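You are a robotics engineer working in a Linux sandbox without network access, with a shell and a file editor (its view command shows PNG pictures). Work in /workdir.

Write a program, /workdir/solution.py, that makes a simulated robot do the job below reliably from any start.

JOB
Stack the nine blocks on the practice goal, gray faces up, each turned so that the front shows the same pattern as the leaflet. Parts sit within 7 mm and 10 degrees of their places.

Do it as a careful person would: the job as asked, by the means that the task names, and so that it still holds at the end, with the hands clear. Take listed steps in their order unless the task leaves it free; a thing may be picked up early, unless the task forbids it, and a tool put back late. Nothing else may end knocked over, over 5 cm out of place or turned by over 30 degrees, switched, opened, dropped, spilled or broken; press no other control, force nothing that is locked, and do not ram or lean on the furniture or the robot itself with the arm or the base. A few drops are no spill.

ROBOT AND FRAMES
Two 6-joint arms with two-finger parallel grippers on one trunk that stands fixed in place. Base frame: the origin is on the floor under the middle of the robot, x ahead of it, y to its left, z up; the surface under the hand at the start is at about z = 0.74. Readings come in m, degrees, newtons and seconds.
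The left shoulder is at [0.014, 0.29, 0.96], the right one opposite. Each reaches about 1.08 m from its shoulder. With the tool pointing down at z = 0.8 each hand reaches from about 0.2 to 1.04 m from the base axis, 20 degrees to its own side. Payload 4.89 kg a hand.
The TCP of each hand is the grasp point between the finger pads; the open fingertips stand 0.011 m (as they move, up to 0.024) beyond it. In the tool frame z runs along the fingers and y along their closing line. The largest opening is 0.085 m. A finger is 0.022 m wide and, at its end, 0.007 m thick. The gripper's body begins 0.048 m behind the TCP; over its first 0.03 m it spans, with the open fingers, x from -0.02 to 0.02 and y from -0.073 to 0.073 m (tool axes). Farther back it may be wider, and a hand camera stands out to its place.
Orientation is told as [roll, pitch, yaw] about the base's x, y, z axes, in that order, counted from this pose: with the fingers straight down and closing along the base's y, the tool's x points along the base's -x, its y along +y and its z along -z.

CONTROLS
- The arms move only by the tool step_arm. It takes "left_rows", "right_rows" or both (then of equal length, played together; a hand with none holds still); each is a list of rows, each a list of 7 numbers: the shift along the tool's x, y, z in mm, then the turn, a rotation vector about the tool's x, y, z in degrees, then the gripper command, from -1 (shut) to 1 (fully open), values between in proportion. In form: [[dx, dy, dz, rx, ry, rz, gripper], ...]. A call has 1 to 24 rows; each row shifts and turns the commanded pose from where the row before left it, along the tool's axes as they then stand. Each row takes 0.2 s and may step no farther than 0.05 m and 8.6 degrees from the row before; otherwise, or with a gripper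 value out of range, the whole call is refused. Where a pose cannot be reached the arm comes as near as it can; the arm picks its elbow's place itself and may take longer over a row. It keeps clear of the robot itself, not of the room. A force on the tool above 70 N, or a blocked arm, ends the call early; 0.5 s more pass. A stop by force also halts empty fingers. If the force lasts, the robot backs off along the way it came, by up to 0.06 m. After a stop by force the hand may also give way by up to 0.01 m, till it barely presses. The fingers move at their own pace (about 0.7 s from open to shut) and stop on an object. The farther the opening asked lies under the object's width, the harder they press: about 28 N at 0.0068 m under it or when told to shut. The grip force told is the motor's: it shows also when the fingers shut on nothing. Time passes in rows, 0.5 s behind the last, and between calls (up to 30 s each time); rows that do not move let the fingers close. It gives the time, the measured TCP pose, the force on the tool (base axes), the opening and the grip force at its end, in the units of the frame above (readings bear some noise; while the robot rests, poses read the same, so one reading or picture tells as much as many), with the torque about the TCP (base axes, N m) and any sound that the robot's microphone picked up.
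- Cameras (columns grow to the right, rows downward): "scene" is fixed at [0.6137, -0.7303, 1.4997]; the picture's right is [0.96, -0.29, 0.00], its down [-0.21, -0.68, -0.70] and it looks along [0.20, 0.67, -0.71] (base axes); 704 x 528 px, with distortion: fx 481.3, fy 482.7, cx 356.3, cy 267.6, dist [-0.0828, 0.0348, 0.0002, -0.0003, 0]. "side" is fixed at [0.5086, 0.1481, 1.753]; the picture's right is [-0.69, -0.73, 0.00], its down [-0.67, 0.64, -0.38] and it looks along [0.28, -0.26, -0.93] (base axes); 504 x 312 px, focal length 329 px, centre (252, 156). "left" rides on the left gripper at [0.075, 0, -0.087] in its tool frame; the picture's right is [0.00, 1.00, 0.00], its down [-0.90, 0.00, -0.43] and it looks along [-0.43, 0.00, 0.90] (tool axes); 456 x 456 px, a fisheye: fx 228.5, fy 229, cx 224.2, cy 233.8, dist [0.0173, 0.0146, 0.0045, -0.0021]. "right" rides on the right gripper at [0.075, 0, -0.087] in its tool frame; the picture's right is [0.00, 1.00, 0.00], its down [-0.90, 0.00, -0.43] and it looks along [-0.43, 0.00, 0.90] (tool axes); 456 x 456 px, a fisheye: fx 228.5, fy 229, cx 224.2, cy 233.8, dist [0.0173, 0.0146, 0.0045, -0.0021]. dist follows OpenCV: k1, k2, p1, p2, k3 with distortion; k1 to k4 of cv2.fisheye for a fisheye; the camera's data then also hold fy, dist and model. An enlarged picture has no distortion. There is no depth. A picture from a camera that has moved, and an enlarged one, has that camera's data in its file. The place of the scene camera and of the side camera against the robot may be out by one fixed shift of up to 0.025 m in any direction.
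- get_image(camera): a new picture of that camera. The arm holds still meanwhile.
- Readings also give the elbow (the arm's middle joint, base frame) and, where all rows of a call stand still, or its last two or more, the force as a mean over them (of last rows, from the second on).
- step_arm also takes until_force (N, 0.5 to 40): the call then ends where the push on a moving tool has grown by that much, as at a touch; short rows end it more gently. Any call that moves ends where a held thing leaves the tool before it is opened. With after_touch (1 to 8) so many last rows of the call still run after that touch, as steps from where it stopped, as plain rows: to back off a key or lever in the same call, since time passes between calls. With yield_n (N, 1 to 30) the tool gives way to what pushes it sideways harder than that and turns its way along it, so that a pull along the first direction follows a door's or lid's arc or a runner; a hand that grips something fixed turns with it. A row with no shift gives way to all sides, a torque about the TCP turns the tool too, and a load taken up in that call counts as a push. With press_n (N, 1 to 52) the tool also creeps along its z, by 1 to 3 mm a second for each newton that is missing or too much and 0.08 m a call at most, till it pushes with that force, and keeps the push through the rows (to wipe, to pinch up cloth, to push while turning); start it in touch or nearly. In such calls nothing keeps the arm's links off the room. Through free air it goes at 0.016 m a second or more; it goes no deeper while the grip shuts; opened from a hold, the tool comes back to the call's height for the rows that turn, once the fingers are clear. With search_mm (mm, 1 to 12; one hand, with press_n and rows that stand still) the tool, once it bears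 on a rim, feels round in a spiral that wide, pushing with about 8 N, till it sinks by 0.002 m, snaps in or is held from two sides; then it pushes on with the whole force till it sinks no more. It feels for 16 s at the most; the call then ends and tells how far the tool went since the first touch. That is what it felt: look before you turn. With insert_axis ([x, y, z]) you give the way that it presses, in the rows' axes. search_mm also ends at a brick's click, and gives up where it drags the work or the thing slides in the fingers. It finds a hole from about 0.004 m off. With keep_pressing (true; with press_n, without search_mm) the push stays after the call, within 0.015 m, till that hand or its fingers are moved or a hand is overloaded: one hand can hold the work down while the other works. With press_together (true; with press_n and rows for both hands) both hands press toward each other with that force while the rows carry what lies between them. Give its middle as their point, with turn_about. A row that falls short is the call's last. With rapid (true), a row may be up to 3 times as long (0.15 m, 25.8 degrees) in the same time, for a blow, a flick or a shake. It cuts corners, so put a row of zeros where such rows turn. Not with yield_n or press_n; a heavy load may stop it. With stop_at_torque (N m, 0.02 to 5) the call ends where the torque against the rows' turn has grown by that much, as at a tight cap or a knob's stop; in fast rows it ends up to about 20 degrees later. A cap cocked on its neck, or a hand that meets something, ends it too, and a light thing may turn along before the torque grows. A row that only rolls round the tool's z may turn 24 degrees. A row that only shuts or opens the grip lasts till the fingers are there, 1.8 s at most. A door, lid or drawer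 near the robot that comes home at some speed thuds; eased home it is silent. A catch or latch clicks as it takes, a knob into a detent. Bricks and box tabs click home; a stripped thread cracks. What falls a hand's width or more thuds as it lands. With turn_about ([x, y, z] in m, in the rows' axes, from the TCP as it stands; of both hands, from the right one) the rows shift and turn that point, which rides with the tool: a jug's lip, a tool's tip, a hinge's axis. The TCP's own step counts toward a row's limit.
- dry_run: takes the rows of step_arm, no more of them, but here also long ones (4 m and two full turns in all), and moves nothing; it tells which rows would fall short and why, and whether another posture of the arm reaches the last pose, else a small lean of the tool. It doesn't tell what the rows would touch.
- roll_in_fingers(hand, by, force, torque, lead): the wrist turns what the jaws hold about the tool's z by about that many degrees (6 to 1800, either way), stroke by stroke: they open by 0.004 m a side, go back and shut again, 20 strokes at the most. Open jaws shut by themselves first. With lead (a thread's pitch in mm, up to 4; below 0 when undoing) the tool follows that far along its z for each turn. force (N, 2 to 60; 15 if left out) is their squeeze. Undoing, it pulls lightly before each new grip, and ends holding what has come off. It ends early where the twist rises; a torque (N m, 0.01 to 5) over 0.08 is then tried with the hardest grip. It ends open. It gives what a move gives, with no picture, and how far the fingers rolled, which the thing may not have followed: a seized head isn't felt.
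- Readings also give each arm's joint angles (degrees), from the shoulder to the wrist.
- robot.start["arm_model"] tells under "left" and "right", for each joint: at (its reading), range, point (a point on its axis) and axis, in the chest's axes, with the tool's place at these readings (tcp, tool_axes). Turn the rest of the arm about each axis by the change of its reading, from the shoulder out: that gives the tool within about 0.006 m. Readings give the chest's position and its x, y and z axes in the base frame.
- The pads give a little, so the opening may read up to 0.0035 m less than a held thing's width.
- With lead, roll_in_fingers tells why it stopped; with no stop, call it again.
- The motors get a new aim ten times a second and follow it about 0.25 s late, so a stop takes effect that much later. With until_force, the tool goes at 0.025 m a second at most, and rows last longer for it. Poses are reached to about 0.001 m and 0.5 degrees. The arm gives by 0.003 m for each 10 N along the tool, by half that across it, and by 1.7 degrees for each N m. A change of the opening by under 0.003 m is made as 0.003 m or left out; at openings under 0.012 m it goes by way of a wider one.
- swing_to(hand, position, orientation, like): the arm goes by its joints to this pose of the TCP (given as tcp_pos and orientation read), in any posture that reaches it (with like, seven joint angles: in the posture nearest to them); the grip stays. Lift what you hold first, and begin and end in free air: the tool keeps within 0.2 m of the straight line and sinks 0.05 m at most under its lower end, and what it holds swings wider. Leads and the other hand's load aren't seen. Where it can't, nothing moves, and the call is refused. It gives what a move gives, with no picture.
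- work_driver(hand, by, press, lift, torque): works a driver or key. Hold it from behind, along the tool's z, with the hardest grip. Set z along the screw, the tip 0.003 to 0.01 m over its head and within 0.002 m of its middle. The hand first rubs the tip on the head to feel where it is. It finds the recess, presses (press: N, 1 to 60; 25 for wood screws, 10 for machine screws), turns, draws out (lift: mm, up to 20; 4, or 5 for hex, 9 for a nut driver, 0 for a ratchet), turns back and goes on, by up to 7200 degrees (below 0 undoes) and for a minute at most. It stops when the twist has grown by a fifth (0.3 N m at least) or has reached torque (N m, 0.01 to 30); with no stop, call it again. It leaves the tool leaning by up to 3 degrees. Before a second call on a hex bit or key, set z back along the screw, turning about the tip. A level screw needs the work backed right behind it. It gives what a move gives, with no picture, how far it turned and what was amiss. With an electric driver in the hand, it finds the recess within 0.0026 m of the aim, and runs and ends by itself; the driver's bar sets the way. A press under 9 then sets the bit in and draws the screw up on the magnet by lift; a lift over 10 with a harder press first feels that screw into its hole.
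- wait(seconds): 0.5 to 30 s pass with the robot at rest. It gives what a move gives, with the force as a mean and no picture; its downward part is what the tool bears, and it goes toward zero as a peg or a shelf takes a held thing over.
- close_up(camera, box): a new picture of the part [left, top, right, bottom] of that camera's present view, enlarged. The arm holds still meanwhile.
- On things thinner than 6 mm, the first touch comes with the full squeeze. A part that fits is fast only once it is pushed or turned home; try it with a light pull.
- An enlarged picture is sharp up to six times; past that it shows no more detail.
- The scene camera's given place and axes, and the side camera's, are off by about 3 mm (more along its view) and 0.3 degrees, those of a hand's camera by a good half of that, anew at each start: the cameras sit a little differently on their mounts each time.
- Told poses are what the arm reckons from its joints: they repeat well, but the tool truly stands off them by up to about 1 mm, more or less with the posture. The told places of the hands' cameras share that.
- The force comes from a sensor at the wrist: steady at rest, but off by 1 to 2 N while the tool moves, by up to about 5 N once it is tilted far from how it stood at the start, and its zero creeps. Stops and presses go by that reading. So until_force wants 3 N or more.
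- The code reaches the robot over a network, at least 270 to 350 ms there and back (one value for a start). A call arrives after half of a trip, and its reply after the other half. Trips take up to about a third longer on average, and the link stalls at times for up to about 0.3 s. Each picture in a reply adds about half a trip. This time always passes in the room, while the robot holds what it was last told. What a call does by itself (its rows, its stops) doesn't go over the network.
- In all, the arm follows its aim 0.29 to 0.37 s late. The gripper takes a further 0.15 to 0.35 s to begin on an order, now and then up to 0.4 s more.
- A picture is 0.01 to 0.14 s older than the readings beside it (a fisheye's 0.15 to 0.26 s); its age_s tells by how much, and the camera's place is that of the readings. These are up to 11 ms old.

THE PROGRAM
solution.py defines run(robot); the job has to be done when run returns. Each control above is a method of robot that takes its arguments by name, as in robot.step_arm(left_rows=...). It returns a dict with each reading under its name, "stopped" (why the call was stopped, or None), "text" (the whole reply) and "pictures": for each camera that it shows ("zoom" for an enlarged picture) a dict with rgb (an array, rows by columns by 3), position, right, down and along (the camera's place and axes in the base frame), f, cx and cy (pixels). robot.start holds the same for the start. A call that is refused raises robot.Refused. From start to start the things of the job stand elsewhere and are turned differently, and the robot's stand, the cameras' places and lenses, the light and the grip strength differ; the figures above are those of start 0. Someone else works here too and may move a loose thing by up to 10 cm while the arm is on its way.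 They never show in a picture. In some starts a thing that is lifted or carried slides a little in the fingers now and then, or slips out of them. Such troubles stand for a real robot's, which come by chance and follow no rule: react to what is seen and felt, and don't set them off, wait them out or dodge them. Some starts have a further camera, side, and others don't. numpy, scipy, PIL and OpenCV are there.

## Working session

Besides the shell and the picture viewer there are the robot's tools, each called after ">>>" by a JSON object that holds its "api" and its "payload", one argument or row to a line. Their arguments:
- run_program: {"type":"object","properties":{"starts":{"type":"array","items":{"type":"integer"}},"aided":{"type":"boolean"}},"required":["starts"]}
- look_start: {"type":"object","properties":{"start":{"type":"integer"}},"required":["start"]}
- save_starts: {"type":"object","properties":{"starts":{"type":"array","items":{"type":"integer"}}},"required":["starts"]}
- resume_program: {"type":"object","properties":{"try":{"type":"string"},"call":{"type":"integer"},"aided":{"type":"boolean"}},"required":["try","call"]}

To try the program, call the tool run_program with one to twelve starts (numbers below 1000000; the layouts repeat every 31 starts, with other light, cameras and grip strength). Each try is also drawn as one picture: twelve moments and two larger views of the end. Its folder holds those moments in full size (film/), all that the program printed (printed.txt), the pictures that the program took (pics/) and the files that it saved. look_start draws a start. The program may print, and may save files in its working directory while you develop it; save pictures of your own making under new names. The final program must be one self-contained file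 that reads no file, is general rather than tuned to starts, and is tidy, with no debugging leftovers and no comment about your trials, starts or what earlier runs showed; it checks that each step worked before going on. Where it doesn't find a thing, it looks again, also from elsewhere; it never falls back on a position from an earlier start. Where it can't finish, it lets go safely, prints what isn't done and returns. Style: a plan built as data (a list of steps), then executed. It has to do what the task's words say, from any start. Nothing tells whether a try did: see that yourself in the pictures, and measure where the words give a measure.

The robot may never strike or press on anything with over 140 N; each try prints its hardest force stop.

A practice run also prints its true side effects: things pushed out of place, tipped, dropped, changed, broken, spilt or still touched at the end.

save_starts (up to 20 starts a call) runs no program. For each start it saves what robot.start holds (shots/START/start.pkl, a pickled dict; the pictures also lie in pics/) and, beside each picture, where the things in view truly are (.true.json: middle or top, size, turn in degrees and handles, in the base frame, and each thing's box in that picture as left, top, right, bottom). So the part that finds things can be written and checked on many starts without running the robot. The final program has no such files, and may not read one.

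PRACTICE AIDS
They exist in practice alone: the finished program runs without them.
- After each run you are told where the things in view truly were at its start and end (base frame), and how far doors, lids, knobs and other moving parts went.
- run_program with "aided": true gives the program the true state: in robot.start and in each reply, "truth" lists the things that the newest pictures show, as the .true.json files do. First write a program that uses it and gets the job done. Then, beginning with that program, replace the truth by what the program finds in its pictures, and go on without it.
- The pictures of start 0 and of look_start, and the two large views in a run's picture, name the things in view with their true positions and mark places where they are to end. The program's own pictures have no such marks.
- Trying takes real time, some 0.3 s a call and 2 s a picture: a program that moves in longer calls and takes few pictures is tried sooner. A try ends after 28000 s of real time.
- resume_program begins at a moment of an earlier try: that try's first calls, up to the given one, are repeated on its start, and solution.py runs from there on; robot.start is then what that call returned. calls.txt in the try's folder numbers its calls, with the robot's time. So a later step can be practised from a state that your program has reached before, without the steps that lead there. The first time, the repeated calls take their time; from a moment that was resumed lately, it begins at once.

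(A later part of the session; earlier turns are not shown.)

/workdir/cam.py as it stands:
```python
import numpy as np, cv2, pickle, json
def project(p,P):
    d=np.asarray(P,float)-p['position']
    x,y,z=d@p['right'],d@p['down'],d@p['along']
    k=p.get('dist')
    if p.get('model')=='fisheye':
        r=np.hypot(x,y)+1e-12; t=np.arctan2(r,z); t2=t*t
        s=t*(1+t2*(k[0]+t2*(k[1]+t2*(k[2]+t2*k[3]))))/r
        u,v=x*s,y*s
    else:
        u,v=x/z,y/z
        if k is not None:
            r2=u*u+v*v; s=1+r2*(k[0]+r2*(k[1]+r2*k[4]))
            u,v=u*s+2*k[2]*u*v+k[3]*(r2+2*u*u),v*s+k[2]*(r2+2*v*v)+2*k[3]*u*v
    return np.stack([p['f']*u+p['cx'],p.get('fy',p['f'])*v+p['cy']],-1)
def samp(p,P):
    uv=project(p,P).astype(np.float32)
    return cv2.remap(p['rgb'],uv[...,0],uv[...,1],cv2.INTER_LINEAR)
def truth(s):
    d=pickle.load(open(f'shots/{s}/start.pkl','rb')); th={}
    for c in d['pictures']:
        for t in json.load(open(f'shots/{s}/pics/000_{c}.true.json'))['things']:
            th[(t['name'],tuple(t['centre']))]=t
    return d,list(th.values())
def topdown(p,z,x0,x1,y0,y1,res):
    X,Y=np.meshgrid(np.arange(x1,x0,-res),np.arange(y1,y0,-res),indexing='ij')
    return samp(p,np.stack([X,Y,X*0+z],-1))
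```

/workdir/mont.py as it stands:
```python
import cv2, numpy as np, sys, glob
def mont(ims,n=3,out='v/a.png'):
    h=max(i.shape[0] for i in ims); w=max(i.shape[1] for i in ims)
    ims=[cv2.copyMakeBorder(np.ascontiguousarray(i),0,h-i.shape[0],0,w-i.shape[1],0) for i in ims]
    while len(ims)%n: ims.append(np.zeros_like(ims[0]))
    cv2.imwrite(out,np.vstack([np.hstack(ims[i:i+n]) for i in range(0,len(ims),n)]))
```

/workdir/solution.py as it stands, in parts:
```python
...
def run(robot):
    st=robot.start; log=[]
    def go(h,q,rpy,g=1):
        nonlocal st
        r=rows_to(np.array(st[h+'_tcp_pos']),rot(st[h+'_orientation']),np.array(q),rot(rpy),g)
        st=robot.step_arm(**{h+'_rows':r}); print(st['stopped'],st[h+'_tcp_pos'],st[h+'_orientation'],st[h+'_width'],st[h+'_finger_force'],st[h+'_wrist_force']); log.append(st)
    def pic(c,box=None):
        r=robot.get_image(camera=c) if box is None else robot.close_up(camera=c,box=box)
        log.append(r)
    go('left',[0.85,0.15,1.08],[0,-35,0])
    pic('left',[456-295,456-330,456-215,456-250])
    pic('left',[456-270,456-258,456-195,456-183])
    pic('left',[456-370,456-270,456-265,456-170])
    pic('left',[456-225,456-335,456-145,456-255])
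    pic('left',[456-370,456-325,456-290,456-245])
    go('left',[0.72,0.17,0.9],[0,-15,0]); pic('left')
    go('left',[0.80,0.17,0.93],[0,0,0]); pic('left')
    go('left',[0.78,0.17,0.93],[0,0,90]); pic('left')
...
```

View /workdir/v/a.png

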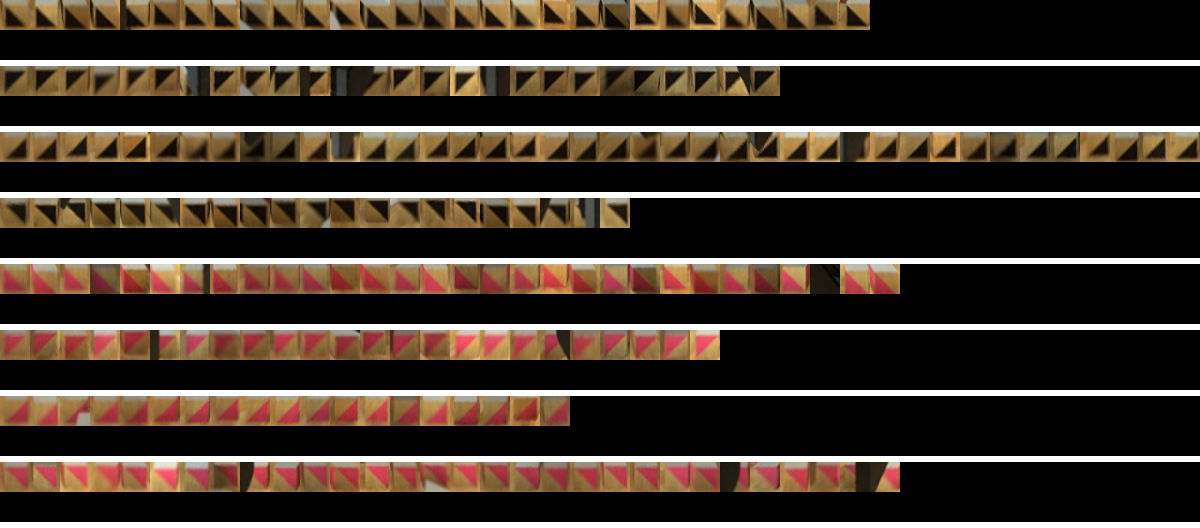

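View /workdir/v/b.png

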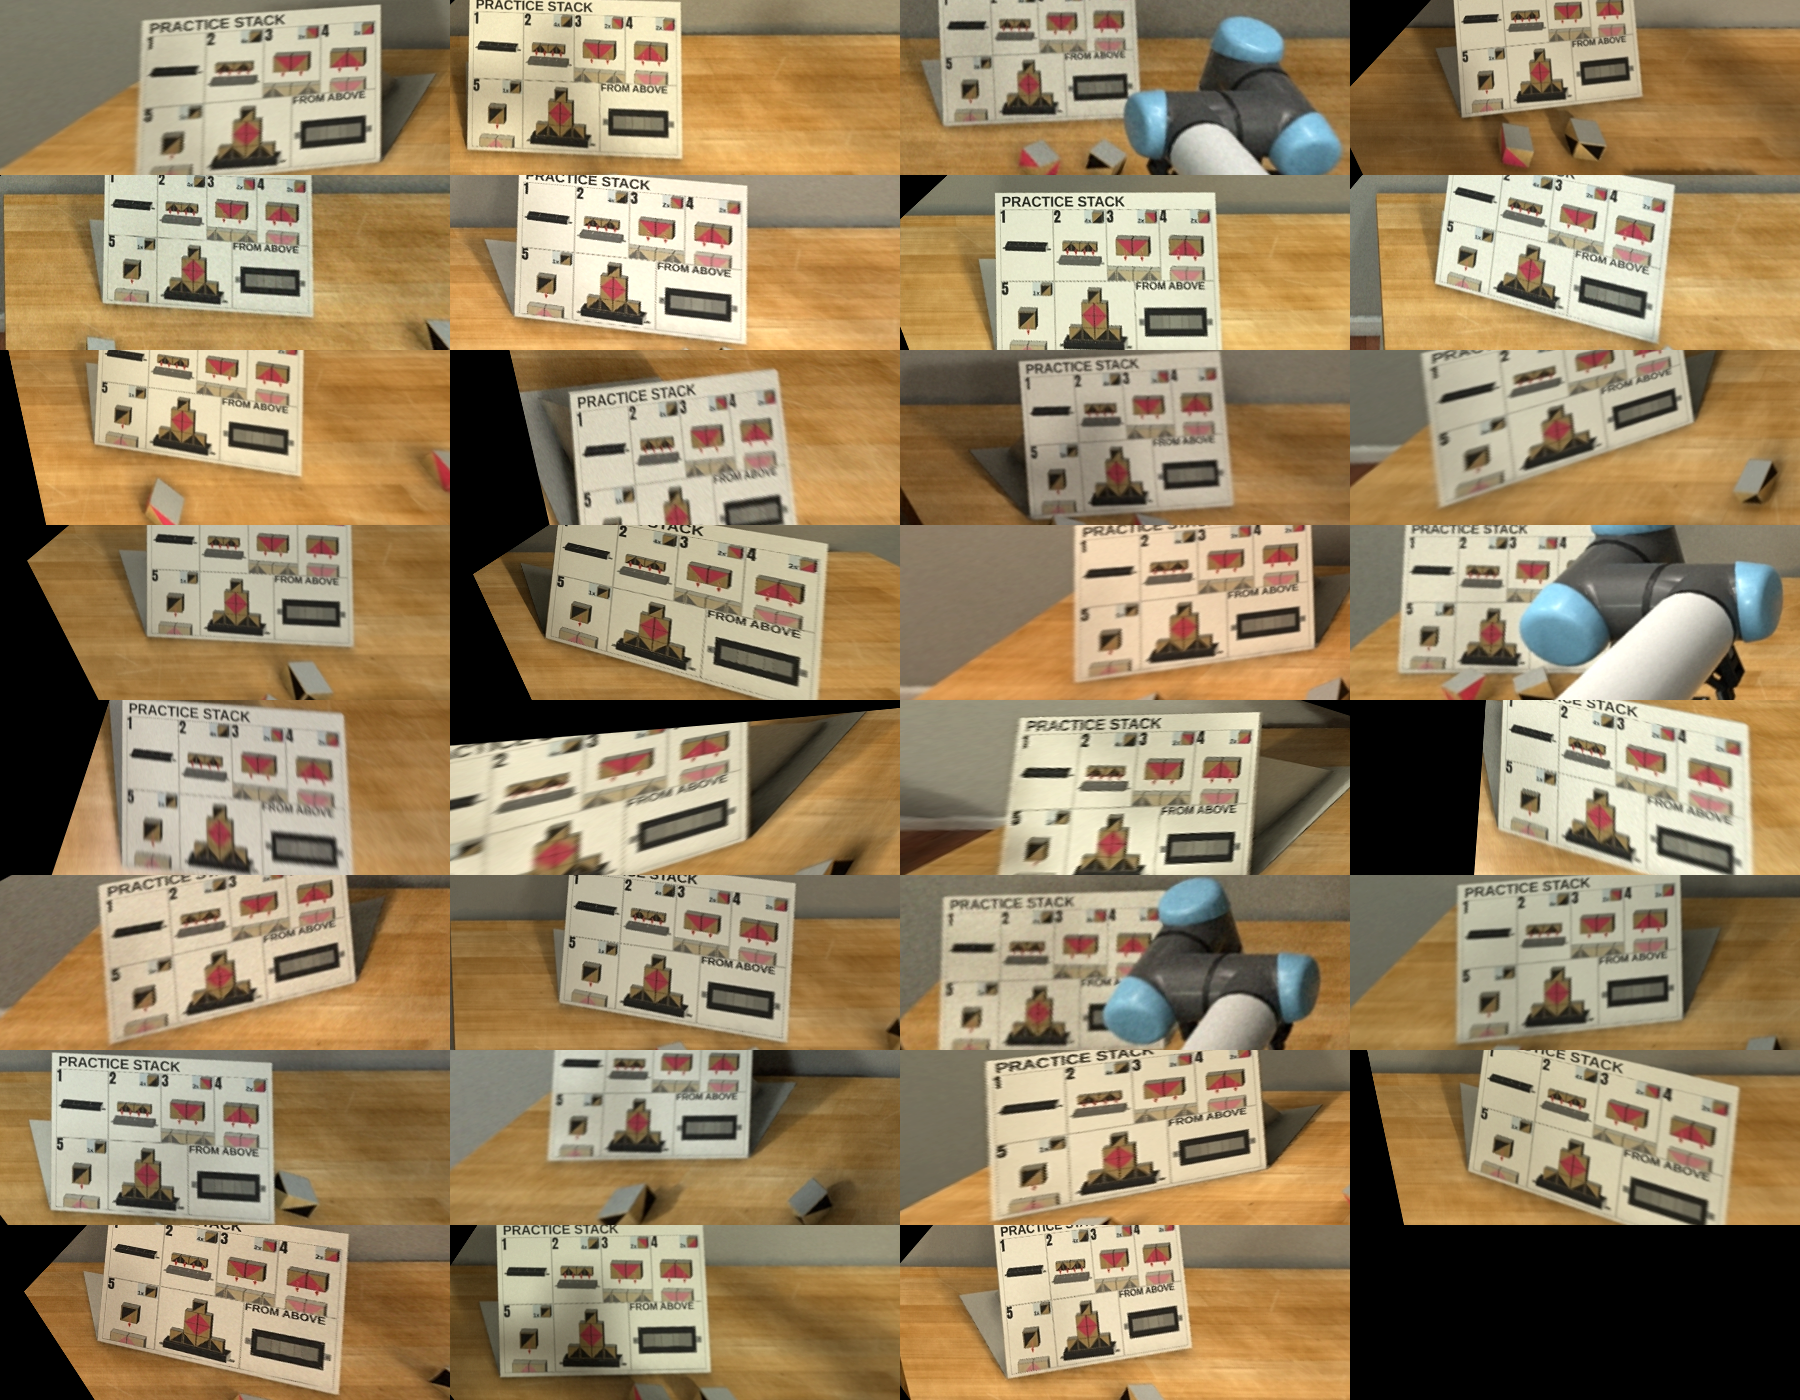

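```bash
cd /workdir; python3 - <<'EOF'
s=open('solution.py').read()
i=s.index("    go('left',[0.85,0.15,1.08]")
s=s[:i]+'''    def raw(h,rows,**k):
        nonlocal st
        st=robot.step_arm(**{h+'_rows':rows},**k); log.append(st)
        print('raw',st['time_s'],st['stopped'],st[h+'_tcp_pos'],st[h+'_orientation'],st[h+'_width'],st[h+'_finger_force'],st[h+'_wrist_force'],[ (k,st[k]) for k in st if k not in robot.start and 'allow' not in k])
    for i in range(3): raw('right',[[0,0,0,0,0,0,1]])
    for i in range(5): raw('right',[[10,0,0,0,0,0,1]])
    for i in range(4): raw('right',[[-0.5,0,0,0,0,0,1]])
    for q,o in [([0.8,-0.1,0.9],[0,0,0]),([0.8,-0.05,0.92],[0,0,90]),([0.78,-0.1,0.85],[0,-25,0]),([0.8,-0.15,0.92],[0,0,-90]),([0.78,-0.22,0.87],[0,0,0]),([0.8,-0.15,0.87],[0,-20,80])]:
        go('right',q,o); pic('right')
    go('right',[0.754,-0.425,0.87],[0,0,41],0.6)
    raw('right',[[0,0,10,0,0,0,0.6]]*10,until_force=6)
    raw('right',[[0,0,0,0,0,0,-1]])
    raw('right',[[0,0,-20,0,0,0,-1]])
    raw('right',[[0,0,5,0,0,0,-1]]*3+[[0,0,1,0,0,0,-1]]*12,until_force=4)
    raw('right',[[0,0,0,0,0,0,-1]]*2)
    raw('right',[[0,0,-20,0,0,0,-1]])
    raw('right',[[0,0,5,0,0,0,-1]]*7,until_force=4)
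    raw('right',[[0,0,-20,0,0,0,-1]]*4)
    go('right',[0.62,-0.22,1.12],[0,0,0],-1)
    go('left',[0.62,0.1,1.0],[0,0,-90])
    go('left',[0.62,0.0,1.08],[0,-50,-90]); pic('left'); pic('left',[110,170,340,400])
    go('right',[0.62,-0.22,1.0],[0,0,0],-1); pic('left',[110,150,340,380])
    go('right',[0.62,-0.22,1.0],[0,0,90],-1); pic('left',[110,150,340,380])
    go('right',[0.62,-0.18,1.12],[0,-40,90],-1); pic('left',[110,170,340,400])
    go('right',[0.754,-0.425,0.872],[0,0,41],-1)
    go('right',[0.754,-0.425,0.771],[0,0,41],-1)
    go('right',[0.754,-0.425,0.771],[0,0,41],0.6)
    go('right',[0.754,-0.425,0.872],[0,0,41],0.6)
    go('right',[0.62,-0.22,1.03],[0,0,90],0.6); pic('left',[110,150,340,380]); pic('right')
    go('right',[0.62,-0.22,1.03],[0,0,90],1); pic('left',[110,150,340,380]); pic('right')
    go('right',[0.62,-0.22,1.03],[0,0,90],-1); pic('right')
    pickle.dump(log,open('log.pkl','wb'))
'''
open('solution.py','w').write(s)
EOF
```

```text
(no output)
```

>>> {"api": "run_program", "payload": {
  "starts": [0],
  "aided": true
}}

```text
start 0: the program ran to its end; ended at 93 s after 56 calls; force stops 0; side effects: none; picture: runs/005_start0/film.png
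truly, at the start (base frame, m): black practice block middle [0.891, 0.296, 0.765], turned -103.0 degrees; black practice block middle [0.694, -0.209, 0.765], turned 36.0 degrees; black practice block middle [0.754, -0.425, 0.765], turned -49.0 degrees; black practice block middle [0.864, 0.094, 0.765], turned 170.0 degrees; pink practice block middle [0.87, 0.175, 0.765], turned 152.0 degrees; pink practice block middle [0.703, 0.124, 0.765], turned 28.0 degrees; pink practice block middle [0.972, -0.337, 0.765], turned -14.0 degrees; pink practice block middle [0.709, 0.215, 0.765], turned -132.0 degrees; black practice block middle [0.884, -0.354, 0.765], turned -13.0 degrees
truly, at the end (base frame, m): black practice block middle [0.891, 0.296, 0.765], turned -103.0 degrees; black practice block middle [0.694, -0.209, 0.765], turned 36.0 degrees; black practice block middle [0.754, -0.425, 0.765], turned -49.0 degrees; black practice block middle [0.864, 0.094, 0.765], turned 170.0 degrees; pink practice block middle [0.87, 0.175, 0.765], turned 152.0 degrees; pink practice block middle [0.703, 0.124, 0.765], turned 28.0 degrees; pink practice block middle [0.972, -0.337, 0.765], turned -14.0 degrees; pink practice block middle [0.709, 0.215, 0.765], turned -132.0 degrees; black practice block middle [0.884, -0.354, 0.765], turned -13.0 degrees
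-0.1, 0.1, 41.2] 0.068 0.0 [0.5, -0.6, 0.7] []
raw 47.2 None [0.754, -0.4253, 0.7699] [-0.1, 0.1, 41.2] 0.0508 27.9 [0.4, -0.3, 1.0] [('left_mean force', [-0.53, -0.3, -0.13]), ('right_mean force', [0.26, -0.57, 1.0])]
raw 48.3 None [0.7542, -0.4254, 0.7901] [-0.1, 0.1, 41.2] 0.0508 27.4 [0.3, -0.2, -1.1] []
raw 51.2 stopped in row 10 (right hand): the force on the tool changed by as much as was asked; the commanded pose now lies on the row's line, as far along as the tool got [0.7544, -0.4258, 0.7697] [-0.1, 0.1, 41.2] 0.0508 27.7 [0.4, -0.5, 1.1] [('stopped in row 10 (right hand)', "the force on the tool changed by as much as was asked; the commanded pose now lies on the row's line, as far along as the tool got")]
raw 52.6 None [0.7544, -0.4258, 0.7697] [-0.1, 0.1, 41.2] 0.0508 28.0 [0.0, -0.4, 0.7] [('left_mean force', [-0.24, -0.57, 0.27]), ('right_mean force', [0.09, -0.4, 0.92])]
raw 53.9 None [0.7541, -0.4256, 0.7896] [-0.1, 0.1, 41.2] 0.0508 27.6 [0.3, -0.5, -0.3] []
raw 55.9 stopped in row 6 (right hand): the force on the tool changed by as much as was asked; the commanded pose now lies on the row's line, as far along as the tool got [0.754, -0.4255, 0.7699] [0.0, 0.1, 41.2] 0.0508 27.8 [0.0, -0.2, 1.6] [('stopped in row 6 (right hand)', "the force on the tool changed by as much as was asked; the commanded pose now lies on the row's line, as far along as the tool got")]
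raw 57.7 None [0.7537, -0.4255, 0.8498] [0.0, 0.1, 41.2] 0.0508 27.9 [0.0, -0.1, -0.9] []
None [0.6197, -0.2193, 1.1192] [-0.2, -0.3, -0.2] 0.0508 27.8 [1.1, -0.1, -0.9]
None [0.6201, 0.1002, 1.0001] [-0.1, 0.0, -90.0] 0.0853 0.1 [-1.0, -1.0, -0.7]
None [0.6205, -0.0007, 1.0798] [0.0, -49.7, -89.7] 0.0853 0.0 [-2.5, -1.5, 0.0]
None [0.6202, -0.22, 0.9998] [0.2, -0.2, -0.2] 0.0508 27.3 [0.1, -0.3, 0.2]
None [0.62, -0.22, 0.9997] [0.1, 0.0, 90.3] 0.0508 27.6 [0.0, -0.3, -0.7]
None [0.6202, -0.1796, 1.1201] [0.3, -39.9, 89.9] 0.0508 27.4 [-1.9, -1.4, -0.6]
None [0.754, -0.4247, 0.8725] [0.0, 0.0, 40.9] 0.0508 27.9 [-0.2, -0.7, -0.6]
None [0.7538, -0.4255, 0.7713] [0.0, 0.0, 40.9] 0.0508 27.7 [0.0, -0.5, -0.4]
None [0.7542, -0.4246, 0.7711] [0.0, 0.1, 40.9] 0.068 0.2 [0.5, -0.6, 1.2]
None [0.7539, -0.4257, 0.8716] [-0.1, 0.0, 40.9] 0.068 0.0 [0.5, -0.5, -0.1]
None [0.6187, -0.2209, 1.0304] [-0.1, 0.0, 90.2] 0.068 0.0 [0.0, -0.3, 0.0]
None [0.6202, -0.2201, 1.0305] [0.0, -0.1, 90.1] 0.0848 0.0 [-0.2, -0.6, 0.0]
None [0.6203, -0.2204, 1.0293] [0.0, -0.1, 90.1] 0.0 22.2 [-0.2, -0.7, 0.4]
```

```bash
cd /workdir; head -19 runs/005_start0/printed.txt | cut -c1-90; python3 -c "
from mont import *
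fs=sorted(f for f in glob.glob('runs/005_start0/pics/*.png') if '/000_' not in f); print([f[-13:] for f in fs])
ims=[cv2.resize(cv2.imread(f),(456,456))[::-1,::-1] for f in fs if 'zoom' in f]
ims=[(255*(i/255.)**0.55).astype(np.uint8) for i in ims]
mont(ims[:6],3,'v/a.png')
"
```

```text
raw 1.7 None [0.6022, -0.3281, 1.0313] [0.0, 0.0, 0.0] 0.0853 0.0 [-0.1, 0.2, -0.1] [('lef
raw 2.9 None [0.6022, -0.3281, 1.0313] [0.0, 0.0, 0.0] 0.0853 0.1 [-0.1, -0.1, 0.0] [('lef
raw 4.1 None [0.6022, -0.3281, 1.0313] [0.0, 0.0, 0.0] 0.0853 0.1 [0.1, -0.1, 0.0] [('left
raw 5.3 None [0.5924, -0.3279, 1.0311] [0.0, 0.0, 0.0] 0.0853 0.0 [0.1, -0.1, 0.3] []
raw 6.5 None [0.5824, -0.3281, 1.031] [0.0, 0.0, 0.0] 0.0853 0.1 [0.7, -0.3, 0.0] []
raw 7.7 None [0.5727, -0.3276, 1.0309] [0.0, 0.0, 0.0] 0.0853 0.1 [0.0, 0.0, 0.5] []
raw 8.9 None [0.5621, -0.3282, 1.0309] [0.0, 0.0, 0.0] 0.0853 0.0 [0.3, -0.6, 0.3] []
raw 10.1 None [0.5521, -0.3282, 1.0308] [0.0, 0.0, 0.0] 0.0853 0.0 [0.5, -0.1, -0.3] []
raw 11.2 None [0.5522, -0.3283, 1.0308] [0.0, 0.0, 0.0] 0.0853 0.1 [0.4, -0.1, 0.5] []
raw 12.4 None [0.553, -0.3285, 1.0308] [0.0, 0.0, 0.0] 0.0853 0.1 [0.2, 0.1, 0.2] []
raw 13.6 None [0.553, -0.3284, 1.0308] [0.0, 0.0, 0.0] 0.0853 0.0 [0.4, -0.1, 0.5] []
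raw 14.8 None [0.5544, -0.3275, 1.0309] [0.0, 0.1, 0.0] 0.0853 0.0 [0.2, -0.2, 0.4] []
None [0.8001, -0.0998, 0.9001] [-0.2, 0.2, 0.0] 0.0853 0.1 [-0.1, -0.4, 0.6]
None [0.8002, -0.0509, 0.921] [-0.3, -0.3, 89.9] 0.0853 0.1 [0.2, -0.4, 0.3]
None [0.78, -0.0996, 0.8503] [0.0, -25.1, 0.2] 0.0853 0.0 [-0.4, -0.3, 1.1]
None [0.8, -0.1503, 0.9199] [-0.2, -0.1, -90.1] 0.0853 0.0 [-0.2, -0.2, -0.3]
None [0.7801, -0.2201, 0.869] [0.1, 0.1, -0.2] 0.0853 0.2 [-0.2, -0.3, 0.3]
None [0.7999, -0.1495, 0.8708] [-0.1, -20.1, 80.1] 0.0853 0.0 [-1.2, -1.5, 0.4]
None [0.7537, -0.4252, 0.8699] [0.0, 0.0, 41.2] 0.0683 0.1 [0.5, 0.5, 0.4]
['017_right.png', '019_right.png', '022_right.png', '024_right.png', '027_right.png', '029_right.png', '/047_left.png', '/048_zoom.png', '/051_zoom.png', '/053_zoom.png', '/056_zoom.png', '/064_zoom.png', '065_right.png', '/067_zoom.png', '068_right.png', '071_right.png']
```

View /workdir/v/a.png

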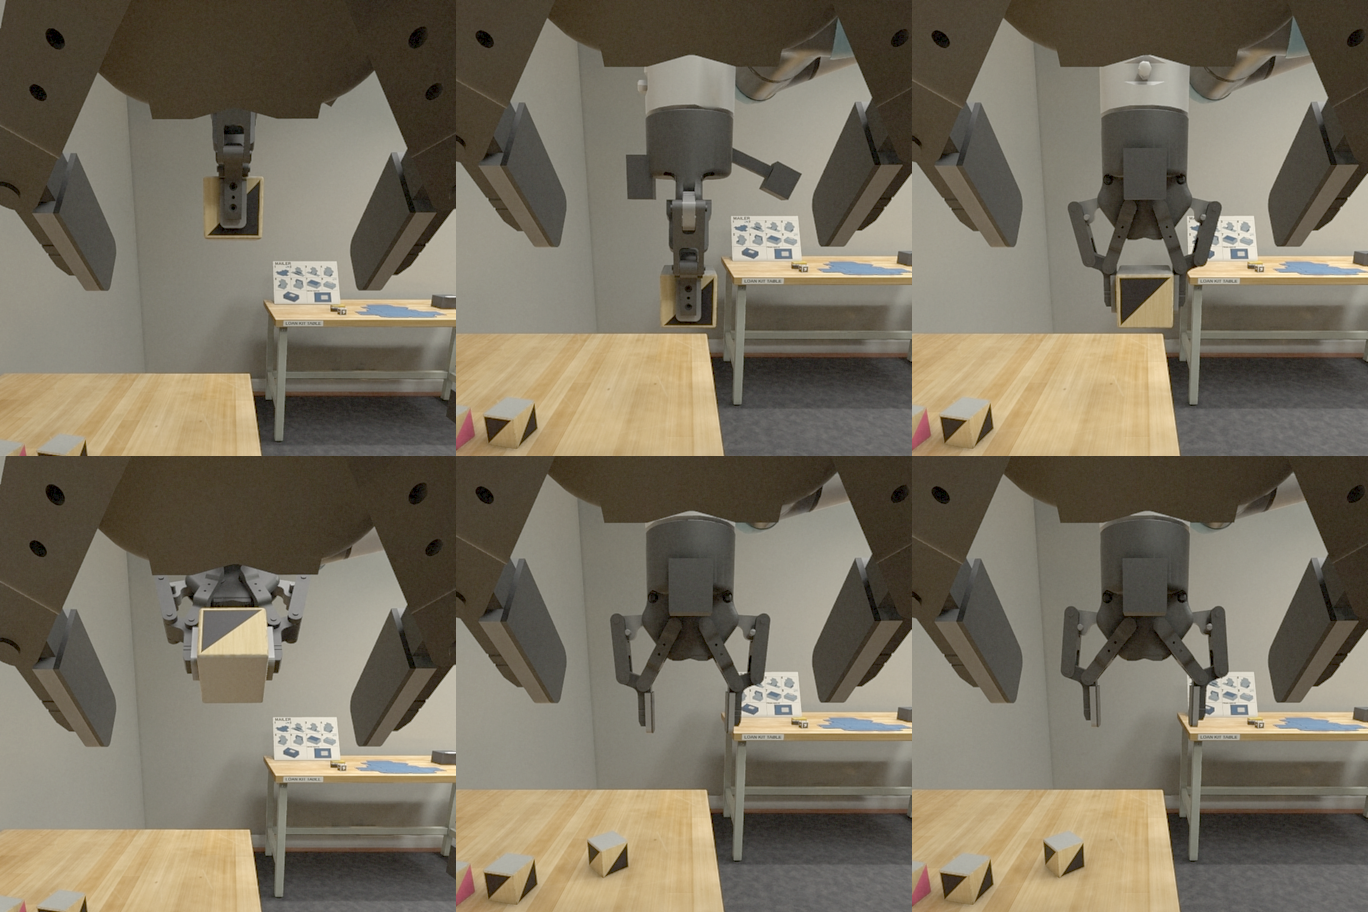

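```bash
cd /workdir; python3 - <<'EOF'
from cam import *
from mont import *
log=pickle.load(open('runs/005_start0/log.pkl','rb'))
pics=[];st=None
for r in log:
    if 'time_s' in r: st=r
    for k,p in r['pictures'].items(): pics.append((k,p,st))
Z=[(p,s) for k,p,s in pics if k=='zoom']
ims=[]
for i in [1,2,4,5]:
    p,s=Z[i]; c=np.array(s['right_tcp_pos'])
    U,V=np.meshgrid(np.arange(-0.12,0.12,0.0005),np.arange(0.2,-0.04,-0.0005))
    im=samp(p,c+np.stack([U,0*U,V],-1)); im=(255*(im/255.)**0.55).astype(np.uint8)[:,:,::-1].copy()
    for k in range(0,480,40):
        im[k,::3]=(0,0,255); im[::3,k]=(0,0,255)
        cv2.putText(im,str(200-k//2),(0,k),0,0.35,(255,0,0)); cv2.putText(im,str(k//2-120),(k,475),0,0.35,(255,0,0))
    ims.append(im)
mont(ims,2,'v/a.png')
R=[p for k,p,s in pics if k=='right'][:6]
ims=[]
for p in R:
    im=topdown(p,0.77,0.74,0.89,-0.25,0.05,0.0005)[:,:,::-1].copy()
    for k in range(0,600,40):
        if k<300: im[k,::5]=(0,0,255)
        im[::5,k]=(0,0,255)
    ims.append(im)
mont(ims,2,'v/b.png')
EOF
```

```text
(no output)
```

View /workdir/v/a.png

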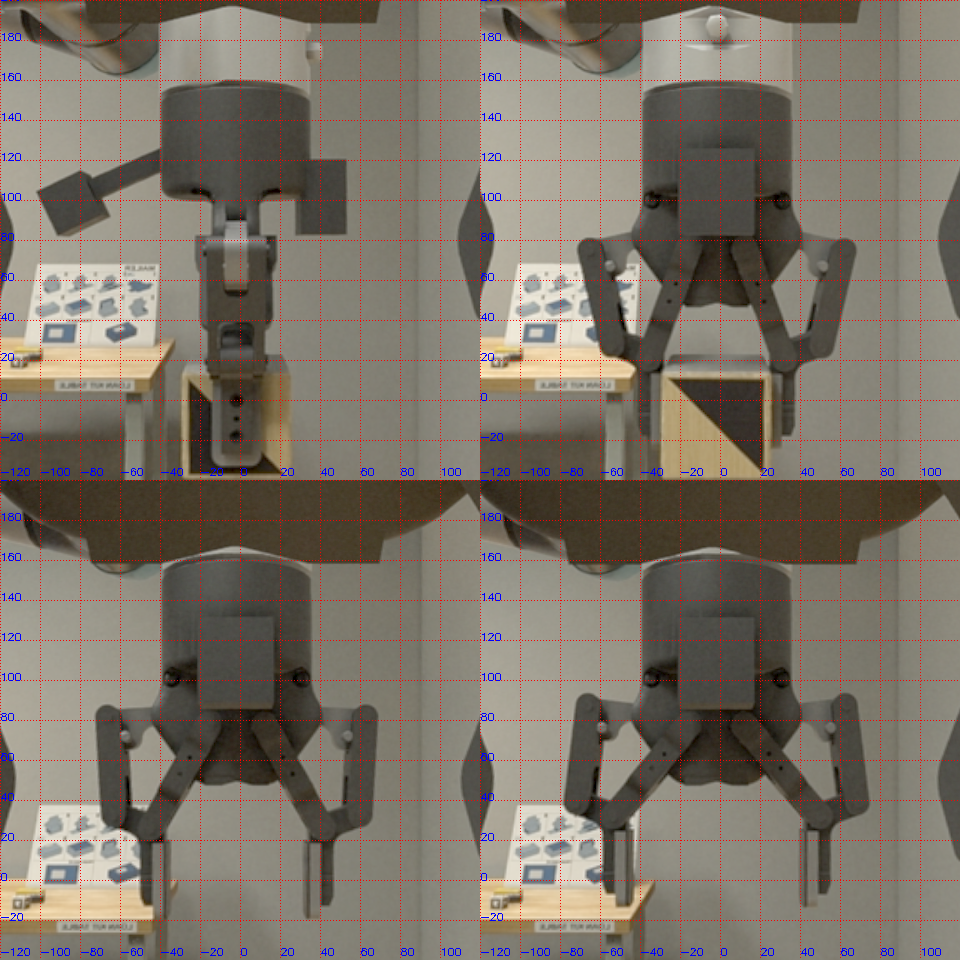

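View /workdir/v/b.png

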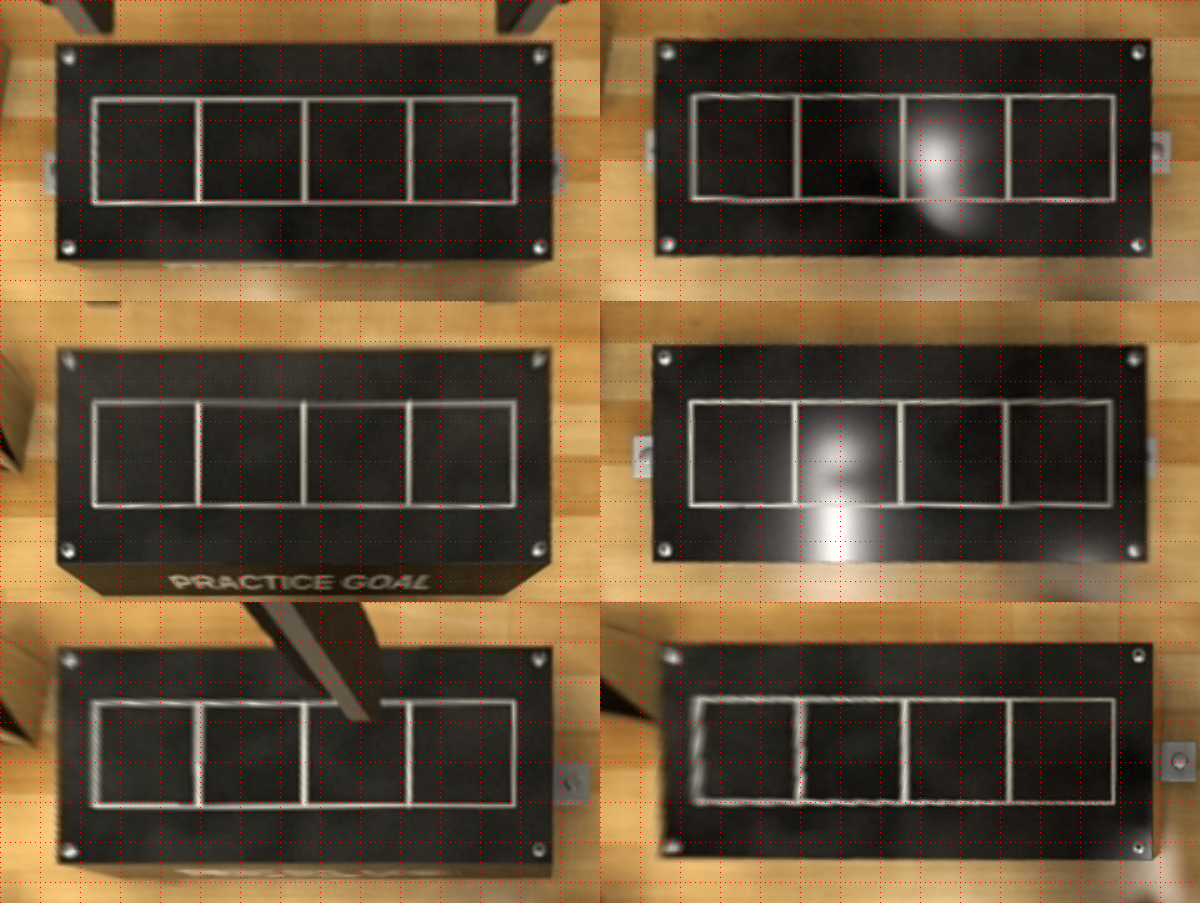

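```bash
cd /workdir; cp solution.py explore3.py; python3 - <<'EOF'
s=open('solution.py').read()
i=s.index("    for i in range(3): raw(")
s=s[:i]+'''    log.append(st)
    ys=[t['centre'][1] for t in st['truth'] if 'block' in t['name']]; gy=np.mean(ys)-0.04
    gx=np.mean([t['centre'][0] for t in st['truth'] if 'block' in t['name']])
    for h,s in (('left',1),('right',-1)):
        go(h,[0.74,s*0.28,0.98],[0,-15,0]); pic(h)
    for h,s in (('left',1),('right',-1)):
        go('right' if s>0 else 'left',[0.55,-s*0.45,1.0],[0,0,0])
        go(h,[gx-0.06,gy+s*0.10,0.93],[0,0,-s*90]); pic(h)
        go(h,[gx-0.06,gy+s*0.10,0.93],[0,0,0])
        go(h,[gx-0.06,gy+s*0.12,0.93],[0,0,s*90]); pic(h)
    pickle.dump(log,open('log.pkl','wb'))
'''
s=s.replace("print(st['stopped'],st[h+'_tcp_pos'],st[h+'_orientation'],st[h+'_width'],st[h+'_finger_force'],st[h+'_wrist_force'])","st['stopped'] and print(st['stopped'])")
open('solution.py','w').write(s)
EOF
python3 - <<'EOF'
from cam import *
A=0.0508
for s in range(0,31,2):
    d,th=truth(s)
    for h in ['left','right']:
        p=d['pictures'][h]; acc={'g':[],'p':[],'b':[],'w':[]}
        W=np.median(topdown(p,0.74,0.7,0.85,p['position'][1]-.2,p['position'][1]+.2,0.005).reshape(-1,3),0)
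        for t in th:
            if 'block' not in t['name']: continue
            c=np.array(t['centre'])
            if np.linalg.norm(c-p['position'])>0.55: continue
            acc['g'].append(samp(p,(c+[0,0,A/2])[None,None])[0,0])
            for k,(u,v) in enumerate([(-1,-1),(-1,1),(1,-1),(1,1)]):
                a=np.radians(t['yaw']+90*k); n=np.array([np.cos(a),np.sin(a),0]); r=np.array([-np.sin(a),np.cos(a),0])
                vv=p['position']-c-n*A/2
                if vv@n/np.linalg.norm(vv)>0.35:
                    o=(u*r+np.array([0,0,v]))*A*0.18
                    acc[t['name'][0]].append(samp(p,(c+n*A/2+o)[None,None])[0,0]); acc['w'].append(samp(p,(c+n*A/2-o)[None,None])[0,0])
        print(s,h[0],W.astype(int),*[f"{k}{np.median(v,0).astype(int)}" for k,v in acc.items() if v])
EOF
```

```text
0 l [179 151  91] g[172 172 157] p[181  59  68] w[164 126  71]
0 r [172 137  80] g[158 155 140] b[23 17 10] w[157 120  63]
2 l [176 134  76] g[158 153 140] p[160  46  58] b[33 21  8] w[148 114  63]
2 r [161 128  73] g[142 140 126] b[37 27 14] w[130  98  53]
4 l [211 164  90] g[196 191 171] p[225  71  87] w[182 140  74]
4 r [184 147  83] g[163 155 137] p[171  49  55] b[22 14  7] w[151 118  64]
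6 l [233 194 120] g[215 224 213] p[229  77  95] b[42 33 23] w[205 164  91]
6 r [190 162  99] g[171 183 177] p[160  57  64] b[24 18  9] w[110  81  36]
8 l [172 137  77] g[155 151 134] p[133  39  49] b[23 16  9] w[155 118  59]
8 r [159 127  70] g[141 138 122] b[20 13  8] w[131 101  51]
10 l [143 110  66] g[141 140 130] p[149  43  53] b[19 14 11] w[140 103  56]
10 r [146 117  70] g[124 121 114] p[155  46  57] b[20 15  9] w[127  98  54]
12 l [186 141  76] g[164 157 142] p[188  55  69] b[24 17  8] w[163 125  63]
12 r [173 138  80] g[148 147 137] p[188  56  72] b[25 15 10] w[141 111  60]
14 l [176 135  80] g[170 162 146] p[162  46  59] w[153 119  63]
14 r [171 134  79] g[152 149 138] b[27 18  6] w[111  78  36]
16 l [158 123  72] g[151 148 136] p[153  45  56] b[25 18 11] w[132 100  54]
16 r [140 112  68] g[130 129 123] b[21 13  7] w[114  88  51]
18 l [123  90  50] g[109 105  90] p[160  46  61] b[17 11  8] w[133 102  55]
18 r [159 124  73] g[146 143 129] b[27 18 12] w[145 115  64]
20 l [200 165  97] g[182 186 170] p[212  70  88] b[47 39 26] w[183 144  76]
20 r [189 146  83] g[180 171 152] b[25 18 12] w[169 128  65]
22 l [215 159  87] g[195 181 157] p[215  65  76] b[29 19 12] w[182 138  69]
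22 r [153 121  71] g[146 142 124] p[173  60  68] w[159 115  67]
24 l [165 131  77] g[112 113 104] p[168  50  65] b[14 10  5] w[108  85  50]
24 r [116  96  61] g[100 101  97] b[23 17 11] w[127 105  63]
26 l [224 170  93] g[201 191 168] p[168  49  55] b[27 18 12] w[192 145  74]
26 r [170 134  74] g[160 152 131] b[26 16  5] w[146 110  54]
28 l [160 125  70] g[141 141 127] p[184  58  77] b[22 15 10] w[169 134  75]
28 r [109  84  49] g[111 109 100] p[153  47  64] w[135 107  58]
30 l [199 162  95] g[189 194 180] p[214  68  86] w[180 146  85]
30 r [188 155  92] g[156 159 146] p[151  47  58] b[28 21 11] w[156 125  70]
```

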